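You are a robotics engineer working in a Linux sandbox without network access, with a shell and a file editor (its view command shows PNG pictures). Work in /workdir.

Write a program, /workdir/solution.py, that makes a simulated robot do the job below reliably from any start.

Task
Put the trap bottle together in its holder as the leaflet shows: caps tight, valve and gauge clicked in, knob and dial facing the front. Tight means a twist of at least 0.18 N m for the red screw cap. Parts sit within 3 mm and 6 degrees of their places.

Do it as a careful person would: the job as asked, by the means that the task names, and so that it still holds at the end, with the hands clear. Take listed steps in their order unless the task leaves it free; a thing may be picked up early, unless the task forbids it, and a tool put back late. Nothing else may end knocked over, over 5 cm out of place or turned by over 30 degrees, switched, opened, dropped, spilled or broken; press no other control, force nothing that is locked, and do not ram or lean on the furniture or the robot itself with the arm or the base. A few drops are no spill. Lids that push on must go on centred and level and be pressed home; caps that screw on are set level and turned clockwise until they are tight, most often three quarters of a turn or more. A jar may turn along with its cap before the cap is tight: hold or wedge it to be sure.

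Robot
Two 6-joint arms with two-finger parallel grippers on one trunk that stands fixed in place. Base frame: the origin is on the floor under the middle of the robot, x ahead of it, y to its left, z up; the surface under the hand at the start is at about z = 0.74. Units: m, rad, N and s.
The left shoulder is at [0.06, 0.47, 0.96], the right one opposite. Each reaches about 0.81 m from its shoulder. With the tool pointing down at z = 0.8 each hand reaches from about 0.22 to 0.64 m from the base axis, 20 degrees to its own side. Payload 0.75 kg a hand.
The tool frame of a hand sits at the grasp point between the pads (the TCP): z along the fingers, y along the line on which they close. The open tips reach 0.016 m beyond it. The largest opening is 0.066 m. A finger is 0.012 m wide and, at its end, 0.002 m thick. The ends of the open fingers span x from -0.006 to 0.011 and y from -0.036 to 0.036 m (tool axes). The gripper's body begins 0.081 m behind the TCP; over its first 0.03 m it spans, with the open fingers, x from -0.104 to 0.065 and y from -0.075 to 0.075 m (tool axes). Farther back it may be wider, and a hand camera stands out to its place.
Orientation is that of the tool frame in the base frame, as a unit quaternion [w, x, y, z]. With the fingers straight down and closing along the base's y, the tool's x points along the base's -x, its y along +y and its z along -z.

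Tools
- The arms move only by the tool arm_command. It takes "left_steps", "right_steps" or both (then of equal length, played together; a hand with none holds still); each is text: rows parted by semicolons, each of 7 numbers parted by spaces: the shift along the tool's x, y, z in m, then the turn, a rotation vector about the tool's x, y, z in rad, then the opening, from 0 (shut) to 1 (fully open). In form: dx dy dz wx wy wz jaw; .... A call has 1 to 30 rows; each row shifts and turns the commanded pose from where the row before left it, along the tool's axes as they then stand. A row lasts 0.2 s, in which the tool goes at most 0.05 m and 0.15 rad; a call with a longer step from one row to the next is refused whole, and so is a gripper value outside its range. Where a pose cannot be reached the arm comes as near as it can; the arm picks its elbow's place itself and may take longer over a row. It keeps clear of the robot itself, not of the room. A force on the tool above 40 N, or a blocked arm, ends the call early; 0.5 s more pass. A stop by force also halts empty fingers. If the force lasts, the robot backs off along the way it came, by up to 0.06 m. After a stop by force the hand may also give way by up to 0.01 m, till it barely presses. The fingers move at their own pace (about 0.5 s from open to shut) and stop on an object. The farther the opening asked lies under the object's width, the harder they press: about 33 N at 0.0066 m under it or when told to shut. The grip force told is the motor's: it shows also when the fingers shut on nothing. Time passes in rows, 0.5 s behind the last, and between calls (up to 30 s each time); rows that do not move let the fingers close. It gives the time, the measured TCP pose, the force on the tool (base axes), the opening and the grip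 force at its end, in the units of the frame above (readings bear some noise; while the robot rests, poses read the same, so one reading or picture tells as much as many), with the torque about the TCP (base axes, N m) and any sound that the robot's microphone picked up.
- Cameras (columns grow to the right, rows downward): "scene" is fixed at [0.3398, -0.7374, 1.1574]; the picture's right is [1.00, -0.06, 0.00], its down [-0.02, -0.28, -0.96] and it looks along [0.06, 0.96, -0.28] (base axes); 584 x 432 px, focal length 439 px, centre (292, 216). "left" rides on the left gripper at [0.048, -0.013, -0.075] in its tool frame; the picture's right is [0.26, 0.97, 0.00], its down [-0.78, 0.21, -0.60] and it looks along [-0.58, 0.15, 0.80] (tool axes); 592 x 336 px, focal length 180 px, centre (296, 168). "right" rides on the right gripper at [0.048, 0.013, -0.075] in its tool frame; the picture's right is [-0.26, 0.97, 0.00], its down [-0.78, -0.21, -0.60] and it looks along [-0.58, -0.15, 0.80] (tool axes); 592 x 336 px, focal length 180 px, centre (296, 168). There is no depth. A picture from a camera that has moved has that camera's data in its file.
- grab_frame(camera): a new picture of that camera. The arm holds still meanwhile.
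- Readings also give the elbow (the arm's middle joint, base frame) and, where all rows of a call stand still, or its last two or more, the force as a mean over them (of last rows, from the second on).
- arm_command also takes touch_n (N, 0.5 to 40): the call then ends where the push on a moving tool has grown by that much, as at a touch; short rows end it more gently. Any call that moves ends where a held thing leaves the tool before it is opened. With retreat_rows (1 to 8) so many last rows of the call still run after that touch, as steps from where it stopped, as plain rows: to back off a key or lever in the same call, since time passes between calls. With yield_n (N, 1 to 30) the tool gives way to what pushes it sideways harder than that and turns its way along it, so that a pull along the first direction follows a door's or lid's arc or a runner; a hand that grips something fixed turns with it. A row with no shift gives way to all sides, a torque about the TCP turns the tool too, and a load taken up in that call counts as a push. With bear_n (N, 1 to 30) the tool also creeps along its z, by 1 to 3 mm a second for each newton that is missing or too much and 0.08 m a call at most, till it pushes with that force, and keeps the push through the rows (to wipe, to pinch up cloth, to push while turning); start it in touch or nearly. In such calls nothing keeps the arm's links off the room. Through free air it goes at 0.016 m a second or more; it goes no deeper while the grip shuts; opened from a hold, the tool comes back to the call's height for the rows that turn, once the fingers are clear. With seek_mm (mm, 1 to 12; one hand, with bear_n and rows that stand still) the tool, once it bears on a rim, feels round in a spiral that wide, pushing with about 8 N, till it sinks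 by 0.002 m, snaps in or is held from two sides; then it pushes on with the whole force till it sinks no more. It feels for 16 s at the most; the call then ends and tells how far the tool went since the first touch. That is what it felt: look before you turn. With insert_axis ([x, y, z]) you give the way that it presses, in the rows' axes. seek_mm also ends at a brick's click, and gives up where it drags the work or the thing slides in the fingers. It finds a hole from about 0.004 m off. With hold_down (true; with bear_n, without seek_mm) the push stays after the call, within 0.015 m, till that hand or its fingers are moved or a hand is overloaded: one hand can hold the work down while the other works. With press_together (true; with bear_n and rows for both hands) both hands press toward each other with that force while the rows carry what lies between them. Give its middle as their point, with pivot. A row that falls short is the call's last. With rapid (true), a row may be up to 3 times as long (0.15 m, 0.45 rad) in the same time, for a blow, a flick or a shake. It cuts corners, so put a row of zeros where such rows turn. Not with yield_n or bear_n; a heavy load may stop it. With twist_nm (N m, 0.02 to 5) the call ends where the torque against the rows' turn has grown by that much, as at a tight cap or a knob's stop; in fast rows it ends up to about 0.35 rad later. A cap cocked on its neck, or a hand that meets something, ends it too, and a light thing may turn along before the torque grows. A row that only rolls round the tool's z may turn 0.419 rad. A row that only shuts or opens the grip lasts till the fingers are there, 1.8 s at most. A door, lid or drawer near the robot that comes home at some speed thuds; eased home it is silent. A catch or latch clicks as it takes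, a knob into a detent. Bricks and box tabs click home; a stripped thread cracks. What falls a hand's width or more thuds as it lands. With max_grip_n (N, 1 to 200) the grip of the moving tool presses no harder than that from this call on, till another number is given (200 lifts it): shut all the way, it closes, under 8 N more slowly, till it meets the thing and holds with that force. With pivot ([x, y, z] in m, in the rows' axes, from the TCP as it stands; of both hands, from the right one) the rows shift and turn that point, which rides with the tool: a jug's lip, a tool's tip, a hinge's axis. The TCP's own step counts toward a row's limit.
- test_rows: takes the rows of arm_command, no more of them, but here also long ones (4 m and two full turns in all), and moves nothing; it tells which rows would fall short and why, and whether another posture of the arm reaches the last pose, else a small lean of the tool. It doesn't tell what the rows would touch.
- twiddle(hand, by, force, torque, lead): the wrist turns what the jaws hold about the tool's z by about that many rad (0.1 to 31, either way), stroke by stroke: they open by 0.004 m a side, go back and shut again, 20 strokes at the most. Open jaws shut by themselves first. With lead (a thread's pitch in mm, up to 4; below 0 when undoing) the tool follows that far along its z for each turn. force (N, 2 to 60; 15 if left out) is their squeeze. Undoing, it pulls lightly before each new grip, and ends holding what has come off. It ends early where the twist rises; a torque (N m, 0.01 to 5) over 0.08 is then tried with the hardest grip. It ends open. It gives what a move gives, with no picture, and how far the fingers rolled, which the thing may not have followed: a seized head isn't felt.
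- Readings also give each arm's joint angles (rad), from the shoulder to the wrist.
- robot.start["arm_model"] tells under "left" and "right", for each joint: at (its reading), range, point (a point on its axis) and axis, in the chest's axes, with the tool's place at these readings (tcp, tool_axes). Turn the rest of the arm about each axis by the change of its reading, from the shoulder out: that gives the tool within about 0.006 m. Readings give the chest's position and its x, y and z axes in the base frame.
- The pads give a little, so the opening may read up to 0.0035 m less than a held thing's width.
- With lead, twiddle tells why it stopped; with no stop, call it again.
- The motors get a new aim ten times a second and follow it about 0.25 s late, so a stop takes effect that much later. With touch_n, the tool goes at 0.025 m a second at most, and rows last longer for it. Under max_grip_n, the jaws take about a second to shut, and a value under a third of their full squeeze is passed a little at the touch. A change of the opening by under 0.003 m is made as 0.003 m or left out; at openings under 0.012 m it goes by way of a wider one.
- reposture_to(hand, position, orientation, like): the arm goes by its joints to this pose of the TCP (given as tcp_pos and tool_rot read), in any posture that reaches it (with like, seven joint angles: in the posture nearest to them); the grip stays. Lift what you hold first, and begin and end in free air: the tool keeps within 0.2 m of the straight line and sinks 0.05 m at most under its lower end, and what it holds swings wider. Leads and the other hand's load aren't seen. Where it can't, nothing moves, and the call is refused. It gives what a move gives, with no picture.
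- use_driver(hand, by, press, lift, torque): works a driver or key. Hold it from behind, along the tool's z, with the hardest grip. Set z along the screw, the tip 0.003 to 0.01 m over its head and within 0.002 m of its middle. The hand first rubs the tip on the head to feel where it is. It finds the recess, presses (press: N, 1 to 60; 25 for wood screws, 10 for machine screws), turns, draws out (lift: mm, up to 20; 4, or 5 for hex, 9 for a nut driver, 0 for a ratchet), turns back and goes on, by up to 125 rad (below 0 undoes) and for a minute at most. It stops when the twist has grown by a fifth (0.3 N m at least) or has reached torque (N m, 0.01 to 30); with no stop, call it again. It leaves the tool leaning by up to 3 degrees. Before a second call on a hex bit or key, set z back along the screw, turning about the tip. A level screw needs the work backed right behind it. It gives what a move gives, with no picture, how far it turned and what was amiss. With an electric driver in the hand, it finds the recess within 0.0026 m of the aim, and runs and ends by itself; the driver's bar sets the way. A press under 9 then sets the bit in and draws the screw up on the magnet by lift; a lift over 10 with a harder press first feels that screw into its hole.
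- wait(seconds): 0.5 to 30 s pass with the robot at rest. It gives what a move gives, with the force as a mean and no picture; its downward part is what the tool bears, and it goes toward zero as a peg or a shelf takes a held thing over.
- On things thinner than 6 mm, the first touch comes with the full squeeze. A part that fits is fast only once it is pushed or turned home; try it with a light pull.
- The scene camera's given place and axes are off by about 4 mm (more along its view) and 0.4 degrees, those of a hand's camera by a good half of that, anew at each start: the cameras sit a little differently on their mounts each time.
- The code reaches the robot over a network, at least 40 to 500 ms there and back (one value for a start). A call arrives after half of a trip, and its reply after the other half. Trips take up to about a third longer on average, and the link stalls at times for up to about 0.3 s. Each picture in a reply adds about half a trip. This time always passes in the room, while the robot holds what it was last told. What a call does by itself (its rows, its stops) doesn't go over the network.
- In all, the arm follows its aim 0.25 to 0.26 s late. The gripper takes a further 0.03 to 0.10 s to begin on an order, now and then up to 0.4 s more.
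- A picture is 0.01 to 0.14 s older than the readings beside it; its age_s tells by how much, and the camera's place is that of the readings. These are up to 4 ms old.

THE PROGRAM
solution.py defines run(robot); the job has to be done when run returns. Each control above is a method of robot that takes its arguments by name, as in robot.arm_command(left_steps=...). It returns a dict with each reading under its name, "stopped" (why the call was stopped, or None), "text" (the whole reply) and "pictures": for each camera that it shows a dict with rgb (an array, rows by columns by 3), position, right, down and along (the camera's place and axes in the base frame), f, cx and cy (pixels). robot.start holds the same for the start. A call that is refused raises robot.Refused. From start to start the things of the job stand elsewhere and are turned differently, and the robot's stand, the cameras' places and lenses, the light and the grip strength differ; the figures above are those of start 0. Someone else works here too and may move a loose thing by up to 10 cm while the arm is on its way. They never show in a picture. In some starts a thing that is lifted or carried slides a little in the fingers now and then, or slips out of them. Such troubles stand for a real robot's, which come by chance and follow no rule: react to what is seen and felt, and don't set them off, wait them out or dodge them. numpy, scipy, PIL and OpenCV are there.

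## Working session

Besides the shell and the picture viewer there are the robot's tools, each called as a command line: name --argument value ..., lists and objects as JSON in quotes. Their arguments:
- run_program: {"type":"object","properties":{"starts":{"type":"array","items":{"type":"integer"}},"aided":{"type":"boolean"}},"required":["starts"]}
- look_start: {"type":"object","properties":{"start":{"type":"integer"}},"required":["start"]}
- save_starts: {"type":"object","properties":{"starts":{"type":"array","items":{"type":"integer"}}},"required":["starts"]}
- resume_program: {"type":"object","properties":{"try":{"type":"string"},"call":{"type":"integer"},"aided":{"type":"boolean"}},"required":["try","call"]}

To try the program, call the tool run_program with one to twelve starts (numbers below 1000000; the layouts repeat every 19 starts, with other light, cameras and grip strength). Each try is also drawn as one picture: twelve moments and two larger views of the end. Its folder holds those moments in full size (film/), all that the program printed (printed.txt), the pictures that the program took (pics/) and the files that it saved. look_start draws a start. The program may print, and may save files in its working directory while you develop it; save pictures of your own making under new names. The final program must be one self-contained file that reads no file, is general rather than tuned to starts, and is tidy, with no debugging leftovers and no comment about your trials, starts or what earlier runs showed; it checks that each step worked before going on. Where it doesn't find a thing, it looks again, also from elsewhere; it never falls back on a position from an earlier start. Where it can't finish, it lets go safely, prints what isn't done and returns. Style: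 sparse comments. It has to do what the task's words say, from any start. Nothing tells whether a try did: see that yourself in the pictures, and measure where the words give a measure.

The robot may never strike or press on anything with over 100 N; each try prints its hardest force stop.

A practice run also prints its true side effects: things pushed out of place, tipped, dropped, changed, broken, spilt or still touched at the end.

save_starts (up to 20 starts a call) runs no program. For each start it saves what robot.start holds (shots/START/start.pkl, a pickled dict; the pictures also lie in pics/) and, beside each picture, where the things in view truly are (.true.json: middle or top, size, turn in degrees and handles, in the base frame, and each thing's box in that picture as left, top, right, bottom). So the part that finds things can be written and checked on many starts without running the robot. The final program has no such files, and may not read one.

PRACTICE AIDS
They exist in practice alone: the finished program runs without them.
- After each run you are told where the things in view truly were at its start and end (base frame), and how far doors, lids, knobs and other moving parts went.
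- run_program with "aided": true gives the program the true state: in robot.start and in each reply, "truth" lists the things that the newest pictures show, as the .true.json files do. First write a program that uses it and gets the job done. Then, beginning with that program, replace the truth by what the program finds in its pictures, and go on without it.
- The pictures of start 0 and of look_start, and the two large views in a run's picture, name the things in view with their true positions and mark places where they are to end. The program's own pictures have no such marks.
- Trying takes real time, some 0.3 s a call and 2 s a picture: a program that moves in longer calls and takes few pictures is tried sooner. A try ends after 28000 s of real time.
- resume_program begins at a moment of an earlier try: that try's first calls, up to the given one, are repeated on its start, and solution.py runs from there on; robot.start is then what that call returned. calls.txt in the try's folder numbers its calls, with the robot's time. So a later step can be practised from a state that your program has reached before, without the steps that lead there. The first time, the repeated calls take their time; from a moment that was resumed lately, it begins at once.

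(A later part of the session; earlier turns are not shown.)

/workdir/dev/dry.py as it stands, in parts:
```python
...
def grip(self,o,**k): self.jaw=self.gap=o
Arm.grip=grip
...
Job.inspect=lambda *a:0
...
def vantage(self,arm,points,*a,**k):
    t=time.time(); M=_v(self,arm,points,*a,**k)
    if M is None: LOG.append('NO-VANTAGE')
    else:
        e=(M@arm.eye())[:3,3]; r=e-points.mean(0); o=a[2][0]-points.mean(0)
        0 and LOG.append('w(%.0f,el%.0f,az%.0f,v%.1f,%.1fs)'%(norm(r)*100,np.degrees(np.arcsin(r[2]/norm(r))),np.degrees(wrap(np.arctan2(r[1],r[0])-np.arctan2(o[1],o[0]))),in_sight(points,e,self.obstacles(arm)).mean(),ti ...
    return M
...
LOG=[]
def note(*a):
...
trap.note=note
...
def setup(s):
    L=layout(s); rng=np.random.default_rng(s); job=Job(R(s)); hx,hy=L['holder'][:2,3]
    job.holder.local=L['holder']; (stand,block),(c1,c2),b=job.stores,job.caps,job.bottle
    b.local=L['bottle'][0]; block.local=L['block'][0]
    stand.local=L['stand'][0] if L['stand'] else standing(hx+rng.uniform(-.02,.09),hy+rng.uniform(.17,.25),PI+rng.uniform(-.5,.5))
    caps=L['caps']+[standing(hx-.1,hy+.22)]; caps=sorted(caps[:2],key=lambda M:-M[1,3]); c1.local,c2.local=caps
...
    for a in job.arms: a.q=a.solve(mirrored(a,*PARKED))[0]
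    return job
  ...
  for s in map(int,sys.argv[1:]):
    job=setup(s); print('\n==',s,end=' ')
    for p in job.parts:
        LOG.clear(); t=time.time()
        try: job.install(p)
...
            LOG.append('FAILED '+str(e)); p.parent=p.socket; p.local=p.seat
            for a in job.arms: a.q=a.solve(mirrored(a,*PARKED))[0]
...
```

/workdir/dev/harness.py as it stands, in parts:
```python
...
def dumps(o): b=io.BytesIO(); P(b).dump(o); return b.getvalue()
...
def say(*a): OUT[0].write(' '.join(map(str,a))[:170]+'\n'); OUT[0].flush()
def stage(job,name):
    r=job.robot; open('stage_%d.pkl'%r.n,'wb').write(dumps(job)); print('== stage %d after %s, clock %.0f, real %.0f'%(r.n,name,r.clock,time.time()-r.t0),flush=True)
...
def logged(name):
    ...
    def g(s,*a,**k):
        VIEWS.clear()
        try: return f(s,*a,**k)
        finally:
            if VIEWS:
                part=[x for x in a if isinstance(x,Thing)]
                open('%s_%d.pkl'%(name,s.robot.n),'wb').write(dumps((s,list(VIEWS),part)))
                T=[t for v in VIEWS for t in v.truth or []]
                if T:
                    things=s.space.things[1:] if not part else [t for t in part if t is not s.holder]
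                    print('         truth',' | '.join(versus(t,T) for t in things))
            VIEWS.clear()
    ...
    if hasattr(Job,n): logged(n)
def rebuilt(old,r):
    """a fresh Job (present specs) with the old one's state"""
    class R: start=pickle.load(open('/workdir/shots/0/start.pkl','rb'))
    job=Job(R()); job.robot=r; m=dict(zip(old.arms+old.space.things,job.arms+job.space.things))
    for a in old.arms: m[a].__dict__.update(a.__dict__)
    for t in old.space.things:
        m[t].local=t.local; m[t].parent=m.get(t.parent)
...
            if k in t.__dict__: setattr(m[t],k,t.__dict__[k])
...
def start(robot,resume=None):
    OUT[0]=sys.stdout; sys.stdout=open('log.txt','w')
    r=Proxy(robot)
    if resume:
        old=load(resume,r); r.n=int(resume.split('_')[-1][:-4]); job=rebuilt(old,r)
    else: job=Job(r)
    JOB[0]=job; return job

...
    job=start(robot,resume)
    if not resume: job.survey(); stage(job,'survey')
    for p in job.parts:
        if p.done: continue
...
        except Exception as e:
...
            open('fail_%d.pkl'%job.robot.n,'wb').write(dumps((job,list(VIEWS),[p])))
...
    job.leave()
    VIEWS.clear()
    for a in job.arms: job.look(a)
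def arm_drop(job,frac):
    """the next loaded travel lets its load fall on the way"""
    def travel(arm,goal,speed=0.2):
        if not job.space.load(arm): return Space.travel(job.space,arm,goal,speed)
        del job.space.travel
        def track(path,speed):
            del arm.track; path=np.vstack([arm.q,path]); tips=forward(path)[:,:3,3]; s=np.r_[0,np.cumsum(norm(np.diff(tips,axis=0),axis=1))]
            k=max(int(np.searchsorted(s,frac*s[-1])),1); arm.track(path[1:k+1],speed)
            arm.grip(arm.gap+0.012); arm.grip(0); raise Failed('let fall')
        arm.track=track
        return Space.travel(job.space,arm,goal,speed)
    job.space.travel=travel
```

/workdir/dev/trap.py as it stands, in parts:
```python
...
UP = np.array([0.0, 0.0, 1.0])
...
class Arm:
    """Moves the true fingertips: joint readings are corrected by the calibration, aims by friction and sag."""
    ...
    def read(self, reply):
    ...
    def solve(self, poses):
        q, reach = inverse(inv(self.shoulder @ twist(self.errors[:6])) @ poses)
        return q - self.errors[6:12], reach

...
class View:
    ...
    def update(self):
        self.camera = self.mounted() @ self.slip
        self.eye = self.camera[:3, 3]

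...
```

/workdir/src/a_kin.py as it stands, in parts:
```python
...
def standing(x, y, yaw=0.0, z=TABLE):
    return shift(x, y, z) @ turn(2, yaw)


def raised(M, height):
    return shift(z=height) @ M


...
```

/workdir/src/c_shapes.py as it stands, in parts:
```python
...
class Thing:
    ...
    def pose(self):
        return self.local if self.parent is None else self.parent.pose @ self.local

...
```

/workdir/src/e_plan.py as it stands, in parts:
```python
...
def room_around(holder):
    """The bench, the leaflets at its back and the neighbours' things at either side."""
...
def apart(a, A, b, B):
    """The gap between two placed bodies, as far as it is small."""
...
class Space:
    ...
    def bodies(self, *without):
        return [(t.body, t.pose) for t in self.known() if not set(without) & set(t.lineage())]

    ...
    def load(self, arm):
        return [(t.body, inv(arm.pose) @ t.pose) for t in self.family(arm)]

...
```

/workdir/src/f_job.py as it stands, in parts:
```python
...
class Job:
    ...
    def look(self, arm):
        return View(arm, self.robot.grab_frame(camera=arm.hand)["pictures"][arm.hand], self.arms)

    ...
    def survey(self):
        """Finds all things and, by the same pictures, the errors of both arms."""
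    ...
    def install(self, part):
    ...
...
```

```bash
    holder = Thing("holder", HOLDER)
    stand = Thing("stand", STAND, Looks([SAME], [0.005, STAND_TOP], HALF_TURN, [0, PI], 0.27))
    block = Thing("block", BLOCK, Looks([SAME], [BLOCK_TOP], HALF_TURN, [0, PI], 0.27))
    bottle = Part("bottle", BOTTLE, Looks([SAME], [0.001], [0], FULL_TURN, 0.11), holder, shift(z=FLOOR),
                  grips=grips(0.1145, 0, 0.027, [-90, 90], [0, 12, 24, 33, 41, 48], 15), slack=0.019,
                  mouth=0.029, rest=0.0, spins=[0], weight=4.4, spacing=0, in_hand=IN_HAND * [1, 1, 1, 0.6, 0.4, 0.6])
    tubes, caps = [], []
    for name, body, side, y, tilts, least in (("long tube", LONG_TUBE, "left", -1, [89], 0.48),
                                              ("short tube", SHORT_TUBE, "right", 1, [99, 78], 0.3)):
        looks = Looks([body.resting(turn(1, rad(tilt))) for tilt in tilts], [0.0105], HALF_TURN, [0, PI], least)
        tubes.append(Part(name, body, looks, bottle, shift(0, y * NECK_Y, NECK_TOP), stand, shift(0, y * 0.026, STAND_TOP),
                          grips=grips(0.026, 0, 0.0105, ANY_WAY, [25, 35, 45], 35), slack=0.0195,
                          spare_grips=grips(0.022, 0.0095, 0.0105, ANY_WAY, [45, 60, 75, 90, 110], 45, BOTH_ROLLS),
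                          mouth=-body.skin[:, 2].min(), rest=0.0045))
        looks = Looks([SAME, CAP.resting(turn(0, PI)), CAP.resting(FORWARD)], [0.018], HALF_TURN[::4], [0], 0.3)
        caps.append(Part(side + " cap", CAP, looks, bottle, raised(tubes[-1].seat, -0.012),
                         grips=grips(0.0135, 0.007, 0.0326, ANY_WAY, [20, 30, 38], 30), slack=0.0154,
                         spare_grips=grips(0.0095, 0.009, 0.0326, ANY_WAY, [45, 55, 125, 135, 145], 90, BOTH_ROLLS),
                         mouth=0.036, hover=0.059, rest=THREAD_DEPTH, screws=True, guide=tubes[-1]))
    looks = Looks([VALVE.resting(FORWARD @ turn(2, s * PI / 2)) for s in (1, -1)], [0.012], FULL_TURN, [0], 0.27)
    valve = Part("valve", VALVE, looks, bottle, shift(z=MIDDLE_TOP), block, shift(0, -0.035, BLOCK_TOP),
                 grips=grips(0.041, 0.004, 0.023, ANY_WAY, [25, 35, 45], 35), slack=0.015,
                 spare_grips=grips(0.039, 0.007, 0.023, ANY_WAY, [45, 55, 70, 90, 110], 45, BOTH_ROLLS),
                 mouth=0.017, rest=0.0113, spins=[0], clicks=True)
    looks = Looks([GAUGE.resting(turn(1, s * PI / 2), [0, 0, 0.033]) for s in (-1, 1)], [0.0206], [0], FULL_TURN, 0.24)
    gauge = Part("gauge", GAUGE, looks, valve, shift(z=VALVE_TOP), block, shift(0, 0.03, BLOCK_TOP),
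                 grips=grips(0.032, 0.002, 0.021, [-90, 90], [20, 30, 40, 50, 60], 45), slack=0.019,
                 spare_grips=grips(0.033, 0.008, 0.0475, [0, 180], [38, 45, 55, 70, 90, 110], 45, BOTH_ROLLS),
                 mouth=0.011, rest=0.001, spins=[0], clicks=True)
    return [holder, stand, block, bottle, *tubes, *caps, valve, gauge]


class Job:
    def __init__(self, robot):
        self.robot = robot
        self.arms = [Arm(robot, hand) for hand in SIDE]
        things = make_things()
        self.holder, self.stores, self.parts = things[0], things[1:3], things[3:]
        self.bottle, self.caps, self.gauge = self.parts[0], self.parts[3:5], self.parts[6]
        self.space = Space(self.arms, things)

    # ------------------------------------------------------------ looking

    def look(self, arm):
        return View(arm, self.robot.grab_frame(camera=arm.hand)["pictures"][arm.hand], self.arms)

    def other(self, arm):
        return self.arms[arm is self.arms[0]]

    def park(self, arm):
        pose = mirrored(arm, *PARKED)
        if norm((arm.pose - pose)[:3, 3]) > 0.04:
            self.space.travel(arm, pose)

    def tour(self, near=None, offset=SAME):
        """Pictures of the bench from above; given a point, only the six that show it best."""
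        stops = [(arm, offset @ mirrored(arm, *pose)) for arm in self.arms for pose in SURVEY]
        if near is not None:
            rays = np.array([apply(inv(pose @ arm.eye()), near) for arm, pose in stops])
            cost = norm(rays, axis=1) + 0.5 * ramp(norm(rays[:, :2] / [1.5, 0.85], axis=1) / np.maximum(rays[:, 2], 0.01), 0.5, 1.1)
            stops = [stops[k] for k in sorted(cost.argsort()[:6])]
        views = []
        for arm, pose in stops:
            self.park(self.other(arm))
            if arm.margin(pose) > -0.2 and self.space.clearance(arm, arm.solve(pose)[0], OPENING, self.space.obstacles(arm)) > 0.015:
                self.space.travel(arm, pose)
                views.append(self.look(arm))
        return views

    def close_ups(self, thing):
        """Three pictures of a thing from near by and from different sides."""
        points, views = apply(thing.pose, thing.body.skin[::len(thing.body.skin) // 40]), []
        for arm in sorted(self.arms * 3, key=lambda a: norm(a.shoulder[:3, 3] - points.mean(0))):
            self.park(self.other(arm))
            pose = self.space.vantage(arm, points, [0.15, 0.19, 0.24, 0.3], rad(60), [v.eye for v in views], ignore=[thing])
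            if pose is not None:
                self.space.travel(arm, pose)
                views.append(self.look(arm))
            if len(views) == 3:
                break
        return views

    def find_holder(self, views):
        holder = self.holder
        for x, y, _ in peaks(views, "blue", 0.02, 0.06, 3):
            holder.local = standing(x, y, PI)
            fit(views, [holder], {holder: flat(0.05, 1e-4)}, [32, 20, 12], self.arms, match_blue)
            fit(views, [holder], {holder: flat(0.05, 0.3)}, [12, 10, 8, 6, 4, 2, 1, 0, 0], self.arms)
            note("holder", "like %.2f" % likeness(views, [holder], [holder]))
            if likeness(views, [holder], [holder]) > 0.2:
                return True
            holder.local = None
            for arm in self.arms:
                arm.errors = np.zeros(len(ARM_SIGMA))
            for view in views:
                view.slip = SAME
                view.update()
        return False

    def survey(self):
        """Finds all things and, by the same pictures, the errors of both arms."""
        views = self.tour()
        if not self.find_holder(views):
            views += self.tour(offset=ELSEWHERE)
            if not self.find_holder(views):
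                raise Failed("the holder is nowhere to be seen")
        loose = [*self.stores, *self.caps, self.bottle]
        for thing in loose:
            if self.find(views, thing, [SAME]) < thing.looks.least:
                thing.local, thing.lost = None, True
        known = self.space.known()
        fit(views, known, {t: IN_HOLE if t.parent else flat(0.02, 0.1) for t in known}, [4, 2, 1, 0, 0], self.arms)
        self.space.room, self.space.middle = room_around(self.holder.pose), self.holder.pose[:2, 3]
        for thing in loose:
            if thing.lost:
                self.search(thing)
        if self.caps[0].pose[1, 3] < self.caps[1].pose[1, 3]:
            self.caps[0].local, self.caps[1].local = self.caps[1].local, self.caps[0].local

    def find(self, views, thing, rests, seats=()):
        """Puts a thing where the pictures show it best, on the bench or on a seat; returns its likeness there."""
        _, heights, yaws, flips, least = thing.looks
        thing.parent = thing.local = None
        known, family, found = self.space.known(), self.space.family(thing), [(0, None, None)]
        for rest in rests:
            thing.local = SAME
            free = (M for M in places(views, family, rest, heights, yaws)
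                    if all(apart(thing.body, M @ rest, t.body, t.pose) > -0.004
                           and (t.body is not thing.body or norm((M - t.pose)[:2, 3]) > 0.02) for t in known))
            for M in itertools.islice(free, 3):
                thing.local = M @ rest
                near, scores = best_views(views, thing, 7), []
                for flip in flips:
                    thing.local = M @ turn(2, flip) @ rest
                    scores.append(likeness(near, family, known + family))
                thing.local = M @ turn(2, flips[np.argmax(scores)]) @ rest
                fit(near, family, {thing: flat(0.005, 0.1) if rest is SAME else FALLEN}, [3, 1.5, 0], others=known + family)
                score = likeness(near, family, known + family)
                if thing is self.gauge:
                    dial_up = votes(near, "bright", apply(thing.pose, DIAL * [np.sign(thing.pose[2, 0]), 1, 1])).mean() > 0.55
                    score *= 1 if dial_up == (thing.pose[2, 0] > 0) else 0.5
                found.append((score, None, thing.local))
                if score > 1.6 * least:
                    break
        for thing.parent, thing.local in seats:
            score = hunt(best_views(views, thing, 5), thing, known + family, thing.askew(), 2 * ON_SEAT)
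            found.append((score, thing.parent, thing.local))
        note("find", thing.name, [round(float(f[0]), 2) for f in found[1:]])
        score, thing.parent, thing.local = max(found, key=lambda f: f[0])
        return score

    def search(self, thing):
        """Finds a thing that is not where it was: first round that place, then all over the bench, then from elsewhere."""
        near = [] if thing.local is None else [dict(near=thing.pose[:3, 3])]
        seats = [(thing.socket, thing.seat), (thing.store, thing.place)] if thing in self.parts else []
        seats = [seat for seat in seats if seat[0] in self.space.known()]
        room, views, rests, least = self.space.room, [], thing.looks.rests, thing.looks.least
        tall = UNEXPLORED if thing.body.radius > 0.06 and rests[0] is SAME else LITTERED
        thing.parent = thing.local = None
        try:
            self.space.room = room + tall
            for arm in self.arms:
                arm.grip(OPENING)
            for how in near + [{}, dict(offset=ELSEWHERE)]:
                views += self.tour(**how)
                score = self.find(views, thing, rests, seats)
                if score > 0.55 * least and (score < 1.6 * least or lean_of(thing.pose) > 0.1 or thing.parent):
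                    views += self.close_ups(thing)
                    score = self.find(views, thing, rests, seats)
                if score > least:
                    thing.lost = False
                    return
                thing.parent = thing.local = None
        finally:
            self.space.room = room
        raise Failed("the %s is nowhere to be seen" % thing.name)

    def confirm(self, arm, part):
        """Checks by the hand's own camera that a part is still where it was seen, and refines its place."""
        root = part.lineage()[-2]
        view, family, known = self.look(arm), self.space.family(root), self.space.known()
        before = part.pose
        if root is self.holder:
            return self.locate(part, part.socket, [view])
        freedom = flat(0.003, 0.04) if lean_of(root.pose) < 0.01 else FALLEN * [0.6, 0.6, 0.2, 0.3, 0.3, 0.5]
        fit([view], family, {**{t: IN_HOLE for t in family}, root: freedom}, [6, 3, 1.5, 0], others=known)
        score = likeness([view], family, known)
        note("confirm", part.name, "like %.2f" % score, "own %.2f" % likeness([view], [part], known), "moved", untwist(inv(before) @ part.pose) * 1e3)
        if score < (1.25 if lean_of(root.pose) < 0.01 else 0.8) * root.looks.least * root.doubt:
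            root.doubt, root.lost = 0.8 * root.doubt, True
            raise Failed("the %s is not where it was" % root.name)

    def locate(self, part, socket, views):
        """Finds how a part lies in the fingers or on its seat, together with what takes it."""
        known, held, root = self.space.known(), part.parent in self.arms, socket.lineage()[-2]
        before = inv(socket.pose) @ part.pose
        score = hunt(views, part, known, part.slid() if held else part.askew(), part.in_hand if held else 2 * ON_SEAT)
        loose = {t: IN_HOLE for t in self.space.family(root)}
        loose.update({root: ANCHOR, self.bottle: flat(0.001, 0.03)} if root is self.holder else {root: flat(0.003, 0.04)})
        loose[part] = part.in_hand if held else ON_SEAT
        fit(views, list(loose), loose, [8, 4, 2, 1, 0], others=known)
        after = inv(socket.pose) @ part.pose
        note("locate", part.name, "like %.2f" % score, [np.round(agreement([v], part, known), 2).tolist() for v in views],
             "change", untwist(inv(before) @ after) * 1e3, "off", untwist(inv(part.seat if socket is part.socket else part.place) @ after) * 1e3)
        return likeness(views, [part], known)

    def measure(self, part, socket, arms):
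        return self.locate(part, socket, [self.look(arm) for arm in arms])

    def inspect(self, arm, part):
        """Looks whether a part has slid in the fingers; returns how far its lowest point has moved."""
        if arm.gap < 0.6 * part.width:
            raise Failed("the %s has left the fingers" % part.name)
        before = part.tip
        score = hunt([self.look(arm)], part, self.space.known(), part.slid(), part.in_hand)
        note("inspect", part.name, "like %.2f" % score, "gap %.1f" % (arm.gap * 1e3), (part.tip - before) * 1e3)
        return norm(part.tip - before)

    def watch(self, arm, part, seat, poses):
        """Brings the other hand to where it sees a part meet a seat, clear of the poses that this arm will take."""
        watcher = self.other(arm)
        low = [s.skin[s.skin[:, 2] < part.body.skin[:, 2].min() + 0.03] for s in part.body.shapes]
        low = np.vstack([skin[np.linspace(0, len(skin) - 1, 17).astype(int)] for skin in low if len(skin)])
        points = np.vstack([apply(raised(seat, h), low * [1.15, 1.15, 1]) for h in (part.mouth, part.hover)])
        busy = [limb for M in poses for limb in self.space.limbs(arm, arm.solve(M)[0], part.opening)]
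        pose = self.space.vantage(watcher, points, [0.13, 0.16, 0.2, 0.25, 0.31], rad(30), [(poses[0] @ arm.eye())[:3, 3]], busy)
        if pose is None:
            return [arm]
        if watcher.jaw < OPENING:
            watcher.grip(OPENING)
        self.space.travel(watcher, pose)
        return [arm, watcher]

    # ------------------------------------------------------------ handling

    def goals(self, part):
        """A knob or dial is aimed between the holder's front and its socket's, as the bottle has play in its notch."""
        seat = raised(part.socket.pose @ part.seat, THREAD_DEPTH * part.screws)
        if part.clicks:
            seat = seat @ turn(2, 0.7 * yaw_of(inv(seat) @ self.holder.pose))
        return [(part.socket, seat @ turn(2, rad(spin))) for spin in part.spins]

    def spots(self, part):
        spots = self.space.spots(part, part.looks.rests, 40 if part.weight else 8)
        if part.store:
            spots += [(part.store, part.store.pose @ part.place @ turn(2, rad(spin))) for spin in ANY_WAY]
        return spots

    def decide(self, part):
        goals, every = self.goals(part), part.grips + part.spare_grips
        move = self.space.choose(part, part.grips, goals) or self.space.choose(part, every, goals, self.spots(part))
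        if move is None and part.parent in self.arms:
            move = self.way_out(part)
        if move is None:
            raise Failed("no way to bring the %s to its place" % part.name)
        return move

    def way_out(self, part):
        """A move that gets a held part out of the hand: to where it rests well, else onto the bench as it is held."""
        as_held = [part.body.resting(turn(axis, rad(tilt)) @ shift(*-part.pose[:3, 3]) @ part.pose)
                   for axis in (0, 1) for tilt in (-30, 0, 30)]
        return self.space.choose(part, [], self.spots(part)) or self.space.choose(part, [], self.space.spots(part, as_held, 8))

    def reach(self, arm, part, grip):
        """Brings the open fingers round a part."""
        self.park(self.other(arm))
        arm.grip(part.opening)
        self.space.travel(arm, part.pose @ grip @ BACK_OFF)
        self.confirm(arm, part)
        arm.line(part.pose @ grip @ shift(z=-0.04))
        self.confirm(arm, part)
        arm.settle(part.pose @ grip @ shift(z=-0.036), 0.0015)
        arm.line(part.pose @ grip, 0.04)
        arm.settle(part.pose @ grip, 0.001, tries=4)

    def close(self, arm, part, force=200):
        arm.grip(0, max_grip_n=force)
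        if abs(arm.gap - part.width) > 0.004:
            part.lost = True
            raise Failed("the fingers did not close on the %s" % part.name)

    def take(self, move, part):
        arm, part.grip = move.arm, move.grip
        self.reach(arm, part, part.grip.pose)
        self.close(arm, part)
        if part.store and part.parent is part.store:
            part.place = part.place @ turn(2, yaw_of(inv(part.place) @ part.local))
        part.attach(arm)
        part.local = shift(y=-(part.local @ part.grip.pose)[1, 3]) @ part.local
        return arm

    def fetch(self, part):
        lift = part.clear_of(part.parent)
        arm = self.take(self.decide(part), part)
        arm.bear(part.weight, part.pose[:3, 3])
        clear = raised(part.pose, lift)
        for _ in range(3):
            arm.line(clear @ inv(part.local), 0.05)
            if self.inspect(arm, part) < 0.003:
                break

    def release(self, arm, part, parent):
        arm.bear(-part.weight, part.pose[:3, 3])
        arm.press(arm.pose, 0, part.tip, 2)
        part.attach(parent)
        arm.grip(part.opening)
        arm.line(arm.pose @ shift(z=-0.055), 0.06)

    def deliver(self, part, move):
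        arm, grip = move.arm, move.grip.pose
        goal = raised(move.pose, -THREAD_DEPTH * (part.screws and move.parent is not None))
        over = raised(goal, part.clear_of(move.parent))
        self.park(self.other(arm))
        if part.weight:
            path = self.space.upright_way(arm, part, grip, part.pose, over)
            if path is None:
                raise Failed("no way to carry the %s" % part.name)
            arm.track(path[1:], 0.09)
        else:
            self.space.travel(arm, over @ grip, 0.15)
        if self.inspect(arm, part) > 0.003:
            arm.line(over @ inv(part.local), 0.05)
        elif move.parent:
            self.insert(arm, part, move.parent, inv(move.parent.pose) @ goal)
        else:
            arm.line(raised(goal, -0.003) @ grip, 0.03, free=False)
            self.release(arm, part, None)
            settled = turn(2, yaw_of(part.pose @ inv(goal))) @ goal
            part.local = shift(*(part.pose - settled)[:2, 3]) @ settled

    def insert(self, arm, part, socket, seat):
        def tool(height, nudge=SAME):
            aside = SAME
            if part.guide:
                head = apply(part.guide.pose, 0.04 * UP) - apply(socket.pose @ part.guide.seat, 0.04 * UP)
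                aside = shift(*head[:2] * ramp(height, rest + 0.005, part.mouth))
            return raised(aside @ socket.pose @ seat @ nudge, height) @ inv(part.local)

        def miss():
            return apply(tool(0), part.tip) - apply(arm.pose, part.tip)

        rest = part.rest if socket is part.socket else 0
        eyes = self.watch(arm, part, socket.pose @ seat, [tool(part.hover), tool(0), tool(0) @ shift(z=-0.055)])
        levels = [h for h in (part.mouth - 0.012, rest + 0.004) if rest + 0.003 < h < part.mouth - 0.011]
        for x, y, yaw in NUDGES:
            nudge = standing(x, y, yaw if part.weight else 0, 0)
            for _ in range(3):
                arm.line(tool(part.hover), 0.05)
                arm.settle(tool(part.hover), 0.0012, part.tip, tries=3)
                before = miss()
                self.measure(part, socket, eyes)
                if norm(miss() - before) < 0.002:
                    break
            arm.line(tool(part.mouth + 0.003, nudge), 0.03)
            off = arm.settle(tool(part.mouth + 0.003, nudge), 0.0005, part.tip, 3)
            for level in levels + [rest - 0.002]:
                arm.line(tool(level, nudge), 0.03, free=False)
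                note("lower", part.name, "settled %.1f" % (off * 1e3), "to %.1f" % (level * 1e3), -miss() * 1e3, arm.force)
                if -miss()[2] > max(level, rest) + 0.0045:
                    break
                if level == rest + 0.004:
                    off = arm.settle(tool(level), 0.0008, part.origin, 4, 3)
            else:
                if socket is part.store:
                    self.release(arm, part, socket)
                    part.local = part.place = seat
                    return self.measure(part, socket, eyes)
                if self.finish(arm, part, tool(0), eyes):
                    return
        raise Failed("the %s does not go in" % part.name)

    def finish(self, arm, part, pose, eyes):
        """Presses a push fit home, lets the part go and looks how it sits; False if it only stands on the rim."""
        pushed = part.rest > 0 and not part.screws
        well_held = norm((part.grip.pose - inv(part.local))[:3, 3]) < 0.006
        if pushed and not self.push_home(arm, part, pose, (6, 11, 16, 20, 24, 28, 32)[:7 if well_held else 2]):
            return False
        self.release(arm, part, part.socket)
        part.local = raised(part.seat, 0.001 if pushed else part.rest) @ turn(2, yaw_of(inv(part.seat) @ part.local))
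        if self.measure(part, part.socket, eyes) < 0.5 * min(part.looks.least, 0.25) and not part.clicked:
            part.lost = True
            raise Failed("the %s is not to be seen on its seat" % part.name)
        height = (part.local - part.seat)[2, 3]
        part.done = not part.screws and (part.clicked if part.clicks else height < 0.0022 and (well_held or not pushed))
        if part is self.bottle and part.done:
            part.local = standing(*part.local[:2, 3], yaw_of(part.local), FLOOR)
        return True

    def push_home(self, arm, part, pose, forces):
        start = apply(arm.pose, part.origin)
        for force in forces:
            arm.press(pose, force, part.origin)
            sunk, height = (start - apply(arm.pose, part.origin))[2], apply(arm.pose - pose, part.origin)[2]
            part.clicked |= "snap" in arm.reply["text"]
            note("press", force, "sunk %.1f" % (sunk * 1e3), (apply(arm.pose, part.origin) - apply(pose, part.origin)) * 1e3, arm.force)
            if height < -0.008 or (part.clicked if part.clicks else sunk > 0.0035 and force > 12):
                break
            if force > 6 and height > part.mouth - 0.004:
                return False
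        return True

    def seated(self, part):
        """Whether a part sits in its socket so that it only has to be pressed or screwed home."""
        if part.parent is not part.socket or lean_of(part.local) > rad(8) or (part.local - part.seat)[2, 3] > part.rest + 0.005:
            return False
        return len(part.spins) > 1 or abs(yaw_of(inv(self.goals(part)[0][1]) @ part.pose)) < rad(15 if part.clicks else 5)

    def press_again(self, part):
        goal = min((pose for _, pose in self.goals(part)), key=lambda M: abs(yaw_of(inv(M) @ part.pose)))
        move = self.space.choose(part, part.grips, [(part.socket, goal)])
        if move is None:
            raise Failed("no way to press the %s home" % part.name)
        arm = self.take(move, part)
        pose = goal @ inv(part.local)
        self.finish(arm, part, pose, self.watch(arm, part, goal, [pose, pose @ shift(z=-0.055)]))

    def stroke_plan(self, cap):
        """The arm and the row of grips, turning clockwise, with which a cap is best screwed down."""
        seat, obstacles, options = cap.socket.pose @ cap.seat, self.space.bodies(cap), []
        for arm, lean, first, span in itertools.product(self.arms, (20, 30, 38), range(0, 360, 10), (90, 60)):
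            row = hand_pose([0, 0, 0.0135], rad(np.arange(first, first - span - 1, -5)), rad(lean)) @ shift(z=-0.007)
            margin = min(arm.margin(seat @ row).min(), arm.margin(raised(seat, 0.01) @ row[[0, -1]] @ BACK_OFF).min())
            if margin > 0.1:
                options.append(((1 - margin) ** 2 + abs(lean - 30) / 50 + 60 / span, arm, row))
        for _, arm, row in sorted(options, key=lambda option: option[0]):
            if all(self.space.clearance(arm, q, cap.opening, obstacles) > 0.005 for q in arm.solve(seat @ row[::3])[0]):
                return arm, row
        raise Failed("no way to turn the %s" % cap.name)

    def stroke(self, arm, cap, row, depth, feel):
        """Turns a gripped cap through a row of grips; returns its height then and how often it resisted firmly."""
        seat, firm = cap.socket.pose @ cap.seat, 0
        sink = np.arange(len(row)) * rad(5) * THREAD_PITCH / (2 * PI)
        poses = shift(z=np.maximum(depth - sink, 0) - 0.001) @ seat @ row
        for piece in np.array_split(poses[1:], len(row) // 3 if feel else 1):
            arm.follow(piece, 0.125, free=False, twist_nm=0.3)
            firm += arm.torque[2] > FIRM_TWIST
            note("twist", "depth %.1f" % (depth * 1e3), arm.force, arm.torque * 100, "gap %.1f" % (arm.gap * 1e3))
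            if firm == 2 or arm.reply["stopped"]:
                break
        turned = norm(untwist(inv(arm.pose) @ seat @ row[0])[3:])
        return max(depth - turned * THREAD_PITCH / (2 * PI), 0), firm

    def tighten(self, cap):
        arm, row = self.stroke_plan(cap)
        cap.local = raised(cap.seat, np.clip((cap.local - cap.seat)[2, 3], 0, THREAD_DEPTH))
        self.reach(arm, cap, row[0])
        depth, firm, late = np.clip((cap.local - cap.seat)[2, 3], 0, THREAD_DEPTH), 0, 0
        for _ in range(24):
            late += depth < 0.0006
            self.close(arm, cap, 24 if late < 5 else 30)
            depth, felt = self.stroke(arm, cap, row, depth, late > 0)
            firm += felt
            arm.grip(cap.opening, max_grip_n=200)
            if firm >= 2 or late == 7:
                break
            seat = raised(cap.socket.pose @ cap.seat, depth)
            here = norm(untwist(inv(arm.pose) @ seat @ row[0])[3:])
            arm.follow(seat @ row[min(int(here / rad(5)), len(row) - 1)::-1], 0.2)
            arm.settle(seat @ row[0], 0.0012, tries=3)
        arm.line(arm.pose @ shift(z=-0.055), 0.06)
        cap.local = raised(cap.seat, depth)
        self.measure(cap, cap.socket, [arm])
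        cap.done = firm >= 2 and (cap.local - cap.seat)[2, 3] < 0.002

    def recover(self, part):
        """After a mishap: finds out whether the part is still held, and gets the hands clear of things."""
        if part.parent in self.arms:
            arm = part.parent
            arm.grip(0)
            if arm.gap > 0.6 * part.width:
                if self.space.gap([(part.body, part.pose)], self.space.bodies(part)) < 0.008:
                    arm.line(raised(arm.pose, 0.015), 0.05)
                return self.inspect(arm, part)
            note("DROPPED", part.name, part.pose[:3, 3] * 1e3)
            arm.bear(-part.weight, part.pose[:3, 3])
            part.attach(None)
            part.lost = True
        for arm in self.arms:
            if self.space.clearance(arm, arm.q, arm.gap, self.space.bodies()) < 0.025:
                arm.grip(max(arm.gap, part.opening), max_grip_n=200)
                arm.line(arm.pose @ shift(z=-0.055), 0.06)

    def step(self, part):
        lost = [t for t in self.space.things if t.lost]
        if part.parent in self.arms:
            self.deliver(part, self.decide(part))
        elif lost:
            self.search(lost[0])
        elif not self.seated(part):
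            self.fetch(part)
        else:
            (self.tighten if part.screws else self.press_again)(part)

    def install(self, part):
        troubles, shaken = [], False
        for _ in range(30):
            try:
                if shaken:
                    self.recover(part)
                shaken = False
                self.step(part)
            except Failed as failure:
                note("TROUBLE", failure)
                troubles.append(str(failure))
                shaken = True
            stage(self, part.name)
            if part.done:
                return
            if len(troubles) == 10 or sum("nowhere" in trouble for trouble in troubles) == 2:
                break
        raise Failed(troubles[-1] if troubles else "the %s does not get home" % part.name)

    def leave(self):
        """Puts down what is still held and takes the hands away."""
        for part in self.parts:
            for _ in range(3):
                if part.parent in self.arms:
                    with contextlib.suppress(Failed):
                        self.recover(part)
                        move = self.way_out(part) if part.parent in self.arms else None
                        if move:
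                            self.deliver(part, move)
        for arm in self.arms:
            with contextlib.suppress(Failed):
                if self.space.load(arm):
                    arm.line(raised(arm.pose, TABLE + 0.02 - arm.pose[2, 3]), 0.02, free=False, touch_n=4)
            with contextlib.suppress(Failed):
                arm.grip(min(arm.gap + 0.015, OPENING), max_grip_n=200)
                for part in self.space.family(arm):
                    part.attach(None)
                if self.space.clearance(arm, arm.q, arm.gap, self.space.bodies()) < 0.025:
                    arm.line(arm.pose @ shift(z=-0.055), 0.06)
                self.park(arm)


def run(robot):
    job = Job(robot)
    try:
        job.survey()
        for part in job.parts:
            job.install(part)
        print("The trap bottle is put together.")
    except Failed as failure:
        print("Not done: %s (%s)." % (", ".join(part.name for part in job.parts if not part.done), failure))
    finally:
        job.leave()
EOF
cat > p5.py <<'EOF'
from sub import sub
sub('a_kin.py','import functools\n','import contextlib\nimport functools\n')
sub('e_plan.py','FAR, HEADROOM','''LITTERED = [box(0.2, 1.0, -1.0, 1.0, 0.6, TABLE + 0.025)]
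ELSEWHERE = shift(-0.04, 0.06, 0.02)
FAR, HEADROOM''')
sub('e_plan.py','elevation, across=None, busy=()):','elevation, across, busy=(), ignore=()):')
sub('e_plan.py','for other in across if across is not None else ():','for other in across:')
sub('e_plan.py','sights = self.obstacles(arm)','sights = self.obstacles(arm, *ignore)')
sub('e_plan.py','''    def obstacles(self, arm):
        return self.bodies(arm) +''','''    def obstacles(self, arm, *without):
        return self.bodies(arm, *without) +''')
EOF
python p5.py && python build.py && python -c "import trap"
```

```text
(no output)
```

```bash
cd /workdir/dev && wc -l ../src/*.py && grep -c "def way_out" ../src/f_job.py && grep -n "LITTERED =" ../src/e_plan.py && python - <<'EOF'
s=open('harness.py').read()
a=s.index('def rebuilt'); b=s.index('def start(')
s=s[:a]+'''def rebuilt(old,r):
    """a fresh Job (present specs) with the old one's state"""
    class R: start=pickle.load(open('/workdir/shots/0/start.pkl','rb'))
    job=Job(R()); job.robot=r; m=dict(zip(old.arms+old.space.things,job.arms+job.space.things))
    for a in old.arms: m[a].__dict__.update(a.__dict__)
    for t in old.space.things:
        m[t].local=t.local; m[t].parent=m.get(t.parent)
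        for k in ('done','clicked','lost','grip','place'):
            if k in t.__dict__: setattr(m[t],k,t.__dict__[k])
    job.space.room=room_around(job.holder.pose); job.space.middle=job.holder.pose[:2,3]; return job
'''+s[b:]
s=s.replace("part+([part[0].socket] if name=='measure' and part[0].socket is not s.holder else [])","[t for t in part if t is not s.holder]")
a=s.index('def full('); b=s.index('def arm_drop')
s=s[:a]+'''def full(robot,resume=None,before=None):
    job=start(robot,resume)
    if not resume: job.survey(); stage(job,'survey')
    for p in job.parts:
        if p.done: continue
        if before: before(job,p)
        n=job.robot.n
        try: job.install(p); note('DONE',p.name); say('done',p.name,job.robot.n-n)
        except Exception as e:
            traceback.print_exc(file=sys.stdout); note('GAVE UP',p.name,repr(e))
            open('fail_%d.pkl'%job.robot.n,'wb').write(dumps((job,list(VIEWS),[p])))
            if p.parent in job.arms or p is job.bottle or not before or p.name=='valve': break
            p.local=None; p.parent=None; p.lost=False
            for q in job.parts:
                if q.guide is p: q.guide=None
    job.leave()
    VIEWS.clear()
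    for a in job.arms: job.look(a)
'''+s[b:]
s=s[:s.index('def drops(')]
open('harness.py','w').write(s)
s=open('dry.py').read()
s=s.replace("Job.confirm=Job.measure=lambda *a,**k:None","Job.confirm=Job.measure=lambda *a,**k:1")
s=s.replace("Arm.grip=grip; Arm.press=lambda *a,**k:None","""Arm.grip=grip
def press(self,goal,force,point,rows=3):
    if force>0: self.q=self.solve(goal)[0]
Arm.press=press
def recover(self,part): raise RuntimeError(LOG[-1])
Job.recover=recover
_stroke=Job.stroke
Job.stroke=lambda self,arm,cap,row,depth,feel:(_stroke(self,arm,cap,row,depth,feel) and 0,2)""")
s=s.replace("if a[0] in('decide','TROUBLE'): LOG.append(' '.join(map(str,a[2:])))","""if a[0]=='TROUBLE': LOG.append(str(a[1]))
    if a[0]=='plan':
        t='>'.join('%s%s:%s%s'%(m[0][0],m[1][5:],(m[2] or 'bench')[:5],m[3][5:]) for m in a[1])
        if t not in LOG[-1:]: LOG.append(t)""")
s=s.replace("stand,block,c1,c2,b=job.loose","(stand,block),(c1,c2),b=job.stores,job.caps,job.bottle")
s=s.replace("job.space.room=room_around(job.holder.pose)","job.space.room=room_around(job.holder.pose); job.space.middle=job.holder.pose[:2,3]")
s=s.replace("except Failed as e:","except (Failed,RuntimeError) as e:")
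s=s.replace("LOG.append('w(%.0f,el%.0f,az%.0f,v%.1f,%.1fs)'%(","0 and LOG.append('w(%.0f,el%.0f,az%.0f,v%.1f,%.1fs)'%(")
s=s.replace("print('  %-10s %.1fs'%(p.name,time.time()-t),' | '.join(LOG),flush=True)","print('[%s %.0fs]'%(p.name[:5],time.time()-t),' '.join(LOG),end=' ',flush=True)")
s=s.replace("print('== layout',s)","print('\\n==',s,end=' ')")
open('dry.py','w').write(s)
EOF
(timeout 550 python dry.py 0 1 2 3 4 5 6 7 8 9 > /tmp/o1 2>&1 & timeout 550 python dry.py 10 11 12 13 14 15 16 17 18 > /tmp/o2 2>&1; wait); cat /tmp/o1 /tmp/o2 | sed 's/:bottl0//g; s/strokes /S/g'
```

```text
  122 ../src/a_kin.py
  159 ../src/b_arm.py
  229 ../src/c_shapes.py
  348 ../src/d_sight.py
  202 ../src/e_plan.py
  629 ../src/f_job.py
 1689 total
1
8:LITTERED = [box(0.2, 1.0, -1.0, 1.0, 0.6, TABLE + 0.025)]

== 0 [bottl 2s] r12:bench0>l41:holde0 l41:holde0 [long  1s] l35 [short 1s] l35 [left  1s] l30 Sleft 90 [right 2s] l30 Sleft 90 [valve 1s] l35 [gauge 1s] l40:valve0 
== 1 [bottl 2s] r12:bench0>l41:holde0 l41:holde0 [long  1s] l35 [short 1s] l35 [left  2s] l30 Sleft 90 [right 3s] l30 Sleft 90 [valve 1s] l35 [gauge 1s] l60:valve0 
== 2 [bottl 1s] r48:holde0 [long  2s] l45 [short 1s] l45 [left  2s] l30 Sleft 90 [right 1s] r30 Sright 90 [valve 1s] r45 [gauge 1s] r60:valve0 
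== 3 [bottl 2s] r12:bench0>r41:holde0 r41:holde0 [long  1s] l35 [short 1s] l35 [left  2s] l30 Sleft 90 [right 2s] l30 Sright 90 [valve 1s] l35 [gauge 1s] r50:valve0 
== 4 [bottl 2s] r41:bench0>l41:holde0 l41:holde0 [long  1s] l35 [short 1s] l35 [left  1s] l30 Sleft 90 [right 2s] l30 Sleft 90 [valve 1s] l35 [gauge 1s] l40:valve0 
== 5 [bottl 2s] r12:bench0>r41:holde0 r41:holde0 [long  1s] l35 [short 1s] l35 [left  2s] l30 Sleft 90 [right 2s] l30 Sright 90 [valve 1s] l35 [gauge 1s] r50:valve0 
== 6 [bottl 2s] r12:bench0>r41:holde0 r41:holde0 [long  1s] l35 [short 1s] l35 [left  2s] l30 Sleft 90 [right 3s] l30 Sright 90 [valve 2s] l35 [gauge 1s] l40:valve0 
== 7 [bottl 2s] r12:bench0>r41:holde0 r41:holde0 [long  1s] l35 [short 1s] l35 [left  2s] l30 Sleft 90 [right 2s] l30 Sright 90 [valve 1s] l35 [gauge 1s] r50:valve0 
== 8 [bottl 1s] r41:holde0 [long  1s] l35 [short 1s] l35 [left  2s] l30 Sleft 90 [right 2s] l30 Sright 90 [valve 2s] l35 [gauge 1s] r50:valve0 
== 9 [bottl 1s] l41:holde0 [long  1s] l35 [short 2s] l35 [left  2s] l30 Sleft 90 [right 2s] l30 Sright 90 [valve 1s] r35 [gauge 1s] r50:valve0 
== 10 [bottl 1s] r12:holde0 [long  1s] l45 [short 1s] l45 [left  3s] l30 Sleft 60 [right 2s] r30 Sright 90 [valve 1s] r35 [gauge 1s] r40:valve0 
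== 11 [bottl 1s] r41:holde0 [long  1s] l35 [short 1s] l35 [left  2s] l30 Sleft 90 [right 4s] l30 Sright 90 [valve 2s] l35 [gauge 2s] l40:valve0 
== 12 [bottl 1s] r41:holde0 [long  1s] l35 [short 1s] l35 [left  2s] l30 Sleft 90 [right 3s] l30 Sright 90 [valve 1s] l35 [gauge 1s] r50:valve0 
== 13 [bottl 1s] r41:holde0 [long  1s] l35 [short 1s] l35 [left  2s] l30 Sleft 90 [right 3s] l30 Sright 90 [valve 1s] l35 [gauge 1s] l40:valve0 
== 14 [bottl 1s] r41:holde0 [long  1s] l35 [short 1s] l35 [left  2s] l30 Sleft 90 [right 2s] l30 Sright 90 [valve 1s] l35 [gauge 1s] r50:valve0 
== 15 [bottl 2s] r12:bench0>r41:holde0 r41:holde0 [long  1s] l35 [short 1s] l35 [left  2s] l30 Sleft 90 [right 3s] l30 Sright 90 [valve 2s] l35 [gauge 1s] r50:valve0 
== 16 [bottl 2s] r12:bench0>r41:holde0 r41:holde0 [long  1s] l35 [short 1s] l35 [left  2s] l30 Sleft 90 [right 2s] l30 Sright 90 [valve 1s] l35 [gauge 1s] r50:valve0 
== 17 [bottl 2s] r12:bench0>r41:holde0 r41:holde0 [long  1s] l35 [short 1s] l35 [left  2s] l30 Sleft 90 [right 2s] l30 Sright 90 [valve 1s] l35 [gauge 1s] l40:valve0 
== 18 [bottl 1s] r41:holde0 [long  1s] l35 [short 1s] l35 [left  2s] no way to bring the left cap to its place FAILED no way to bring the left cap to its place [right 2s] l30 Sright 90 [valve 2s] l35 [gauge 1s] l50:valve0 
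```

```bash
cd /workdir/dev && cat > t23.py <<'EOF'
from dry import *
import collections
job=setup(18); print([ (t.name,t.pose[:2,3]*1e3) for t in job.space.things if t.parent is None])
rng=np.random.default_rng(int(sys.argv[1])); R_=collections.defaultdict(list)
for n in range(int(sys.argv[2])):
    s=int(rng.integers(18)); job=setup(s); k=1+n%6; p=job.parts[k]
    for q in job.parts[:k]: q.parent,q.local,q.done=q.socket,q.seat,True
    h=job.holder.pose[:2,3]; ri=rng.integers(len(p.looks.rests)); 
    if 'cap' in p.name: ri=rng.choice([0,1,1,1,2])
    rest=p.looks.rests[ri]; was=p.pose[:2,3]
    while True:
        xy=(was+h)/2+rng.normal(0,0.09,2); M=standing(*xy,rng.uniform(0,6.3))@rest
        if h[0]-.22<xy[0]<h[0]+.17 and all(apart(p.body,M,*b)>0.001 for b in job.space.bodies(p)) and job.space.gap([(p.body,raised(M,.02))],[])>0: break
    p.parent,p.local=None,M; LOG.clear(); t=time.time(); ok=True
    gap=min(apart(p.body,M,*b) for b in job.space.bodies(p))
    try: job.install(p)
    except (Failed,RuntimeError) as e: ok=False
    R_[p.name.split()[-1] if 'cap' in p.name else p.name].append(ok)
    if not ok or len(sys.argv)>3: print(s,p.name,'r%d'%ri,'at',(xy-h)*1e3,'z-dir %.0f'%np.degrees(np.arctan2(M[1,2],M[0,2])),'gap %.0f'%(gap*1e3),'%.0fs'%(time.time()-t),' '.join(LOG)[:150],flush=True)
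print({k:'%d/%d'%(sum(v),len(v)) for k,v in R_.items()})
EOF
(timeout 560 python t23.py 1 24 v > /tmp/o1 2>&1 & timeout 560 python t23.py 2 48 > /tmp/o2 2>&1; wait); cat /tmp/o1 /tmp/o2
```

```text
[('holder', array([482.,  40.])), ('stand', array([505.9, 267.4])), ('block', array([ 319., -125.])), ('bottle', array([ 527.4, -161.3])), ('left cap', array([471., 241.])), ('right cap', array([335.,  -6.]))]
8 long tube r0 at [ 62.6 170.1] z-dir 10 gap 15 4s l110:bench89>l45:bottl0 l45:bottl0
9 short tube r1 at [-34.8 174.7] z-dir 48 gap 14 4s l75:bottl0
13 left cap r1 at [-143.4   76.9] z-dir -179 gap 33 5s l145:bench90>l55:bottl0 l55:bottl0 strokes left 90
1 right cap r1 at [  53.1 -183. ] z-dir 172 gap 40 10s r135:bench180>r125:bench90>r55:bottl0 r125:bench90>r55:bottl0 r55:bottl0 strokes left 90
8 valve r0 at [-105.4  -73.2] z-dir -10 gap 39 3s r90:bottl0
9 gauge r0 at [ 124.6 -148.3] z-dir 100 gap 40 0s no way to bring the gauge to its place
9 long tube r0 at [ 23.  149.4] z-dir 53 gap 5 0s no way to bring the long tube to its place
9 short tube r1 at [ 88.8 149.7] z-dir 69 gap 40 3s l45:bottl0
9 left cap r1 at [-50.6 107.6] z-dir 170 gap 16 18s l125:bench180>l125:bench90>l55:bottl0 l125:bench90>l55:bottl0 l55:bottl0 strokes left 90
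3 right cap r2 at [  14.4 -128.4] z-dir 54 gap 25 5s r125:bench90>r55:bottl0 r55:bottl0 strokes right 90
0 valve r0 at [-217.7  -68. ] z-dir -122 gap 9 1s no way to bring the valve to its place
4 gauge r0 at [ -65.7 -226.2] z-dir 120 gap 40 1s l55:valve0
5 long tube r0 at [ 47.8 -91.1] z-dir -124 gap 15 1s r60:bottl0
1 short tube r0 at [102.5  73.2] z-dir -68 gap 40 0s no way to bring the short tube to its place
7 left cap r1 at [79.3 98. ] z-dir -64 gap 40 1s no way to bring the left cap to its place
16 right cap r2 at [-144.3   70.8] z-dir 165 gap 40 2s l55:bottl0 strokes right 90
13 valve r0 at [  75.  -147.2] z-dir 132 gap 40 0s no way to bring the valve to its place
10 gauge r0 at [ 155.4 -157.3] z-dir -107 gap 40 0s no way to bring the gauge to its place
8 long tube r0 at [63.3 61.6] z-dir 113 gap 14 6s l90:bottl0
16 short tube r1 at [63.9 53.8] z-dir -74 gap 6 1s no way to bring the short tube to its place
12 left cap r1 at [-115.3   26.5] z-dir 91 gap 20 13s l135:bench180>l125:bench90>l55:bottl0 l125:bench90>l55:bottl0 l55:bottl0 strokes left 90
10 right cap r0 at [-164.4  152.1] z-dir 0 gap 40 1s r30:bottl0 strokes right 90
16 valve r1 at [-39.8 -95.6] z-dir -83 gap 1 5s r55:bench90>l70:bottl0 l70:bottl0
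14 gauge r1 at [ -40.7 -216. ] z-dir 145 gap 40 3s r70:block0>r50:valve0 r50:valve0
{'long tube': '3/4', 'short tube': '2/4', 'cap': '7/8', 'valve': '2/4', 'gauge': '2/4'}
[('holder', array([482.,  40.])), ('stand', array([505.9, 267.4])), ('block', array([ 319., -125.])), ('bottle', array([ 527.4, -161.3])), ('left cap', array([471., 241.])), ('right cap', array([335.,  -6.]))]
15 long tube r0 at [-56.   60.2] z-dir 33 gap 3 0s no way to bring the long tube to its place
4 short tube r0 at [142.7  13.3] z-dir 20 gap 30 0s no way to bring the short tube to its place
14 short tube r0 at [-76.9 153.6] z-dir 65 gap 6 0s no way to bring the short tube to its place
1 valve r0 at [-110.1  -98.1] z-dir -77 gap 11 1s no way to bring the valve to its place
1 gauge r0 at [  45.6 -128.5] z-dir -39 gap 12 0s no way to bring the gauge to its place
10 right cap r2 at [-126.1  -28.4] z-dir 147 gap 10 1s no way to bring the right cap to its place
14 valve r1 at [-129.9  -89.3] z-dir -158 gap 10 1s no way to bring the valve to its place
17 gauge r0 at [108.8 -60.4] z-dir 147 gap 36 0s no way to bring the gauge to its place
3 short tube r0 at [  84.9 -116.5] z-dir -11 gap 37 0s no way to bring the short tube to its place
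13 gauge r0 at [-85.4  42.9] z-dir -73 gap 7 0s no way to bring the gauge to its place
4 valve r0 at [   9.6 -124.6] z-dir -138 gap 8 0s no way to bring the valve to its place
8 gauge r1 at [  42.4 -112.7] z-dir 4 gap 13 0s no way to bring the gauge to its place
14 left cap r1 at [ -7.9 141.2] z-dir -29 gap 1 2s no way to bring the left cap to its place
9 long tube r0 at [-54.5 141. ] z-dir 131 gap 2 0s no way to bring the long tube to its place
13 short tube r1 at [100.3  20.5] z-dir -97 gap 27 0s no way to bring the short tube to its place
15 left cap r1 at [101.7  84.8] z-dir 20 gap 40 10s l145:bench180>l125:bench90>l55:bottl0 no free way for the left arm
17 valve r0 at [68.8 81.2] z-dir -137 gap 8 0s no way to bring the valve to its place
{'long tube': '6/8', 'short tube': '4/8', 'cap': '13/16', 'valve': '4/8', 'gauge': '4/8'}
```

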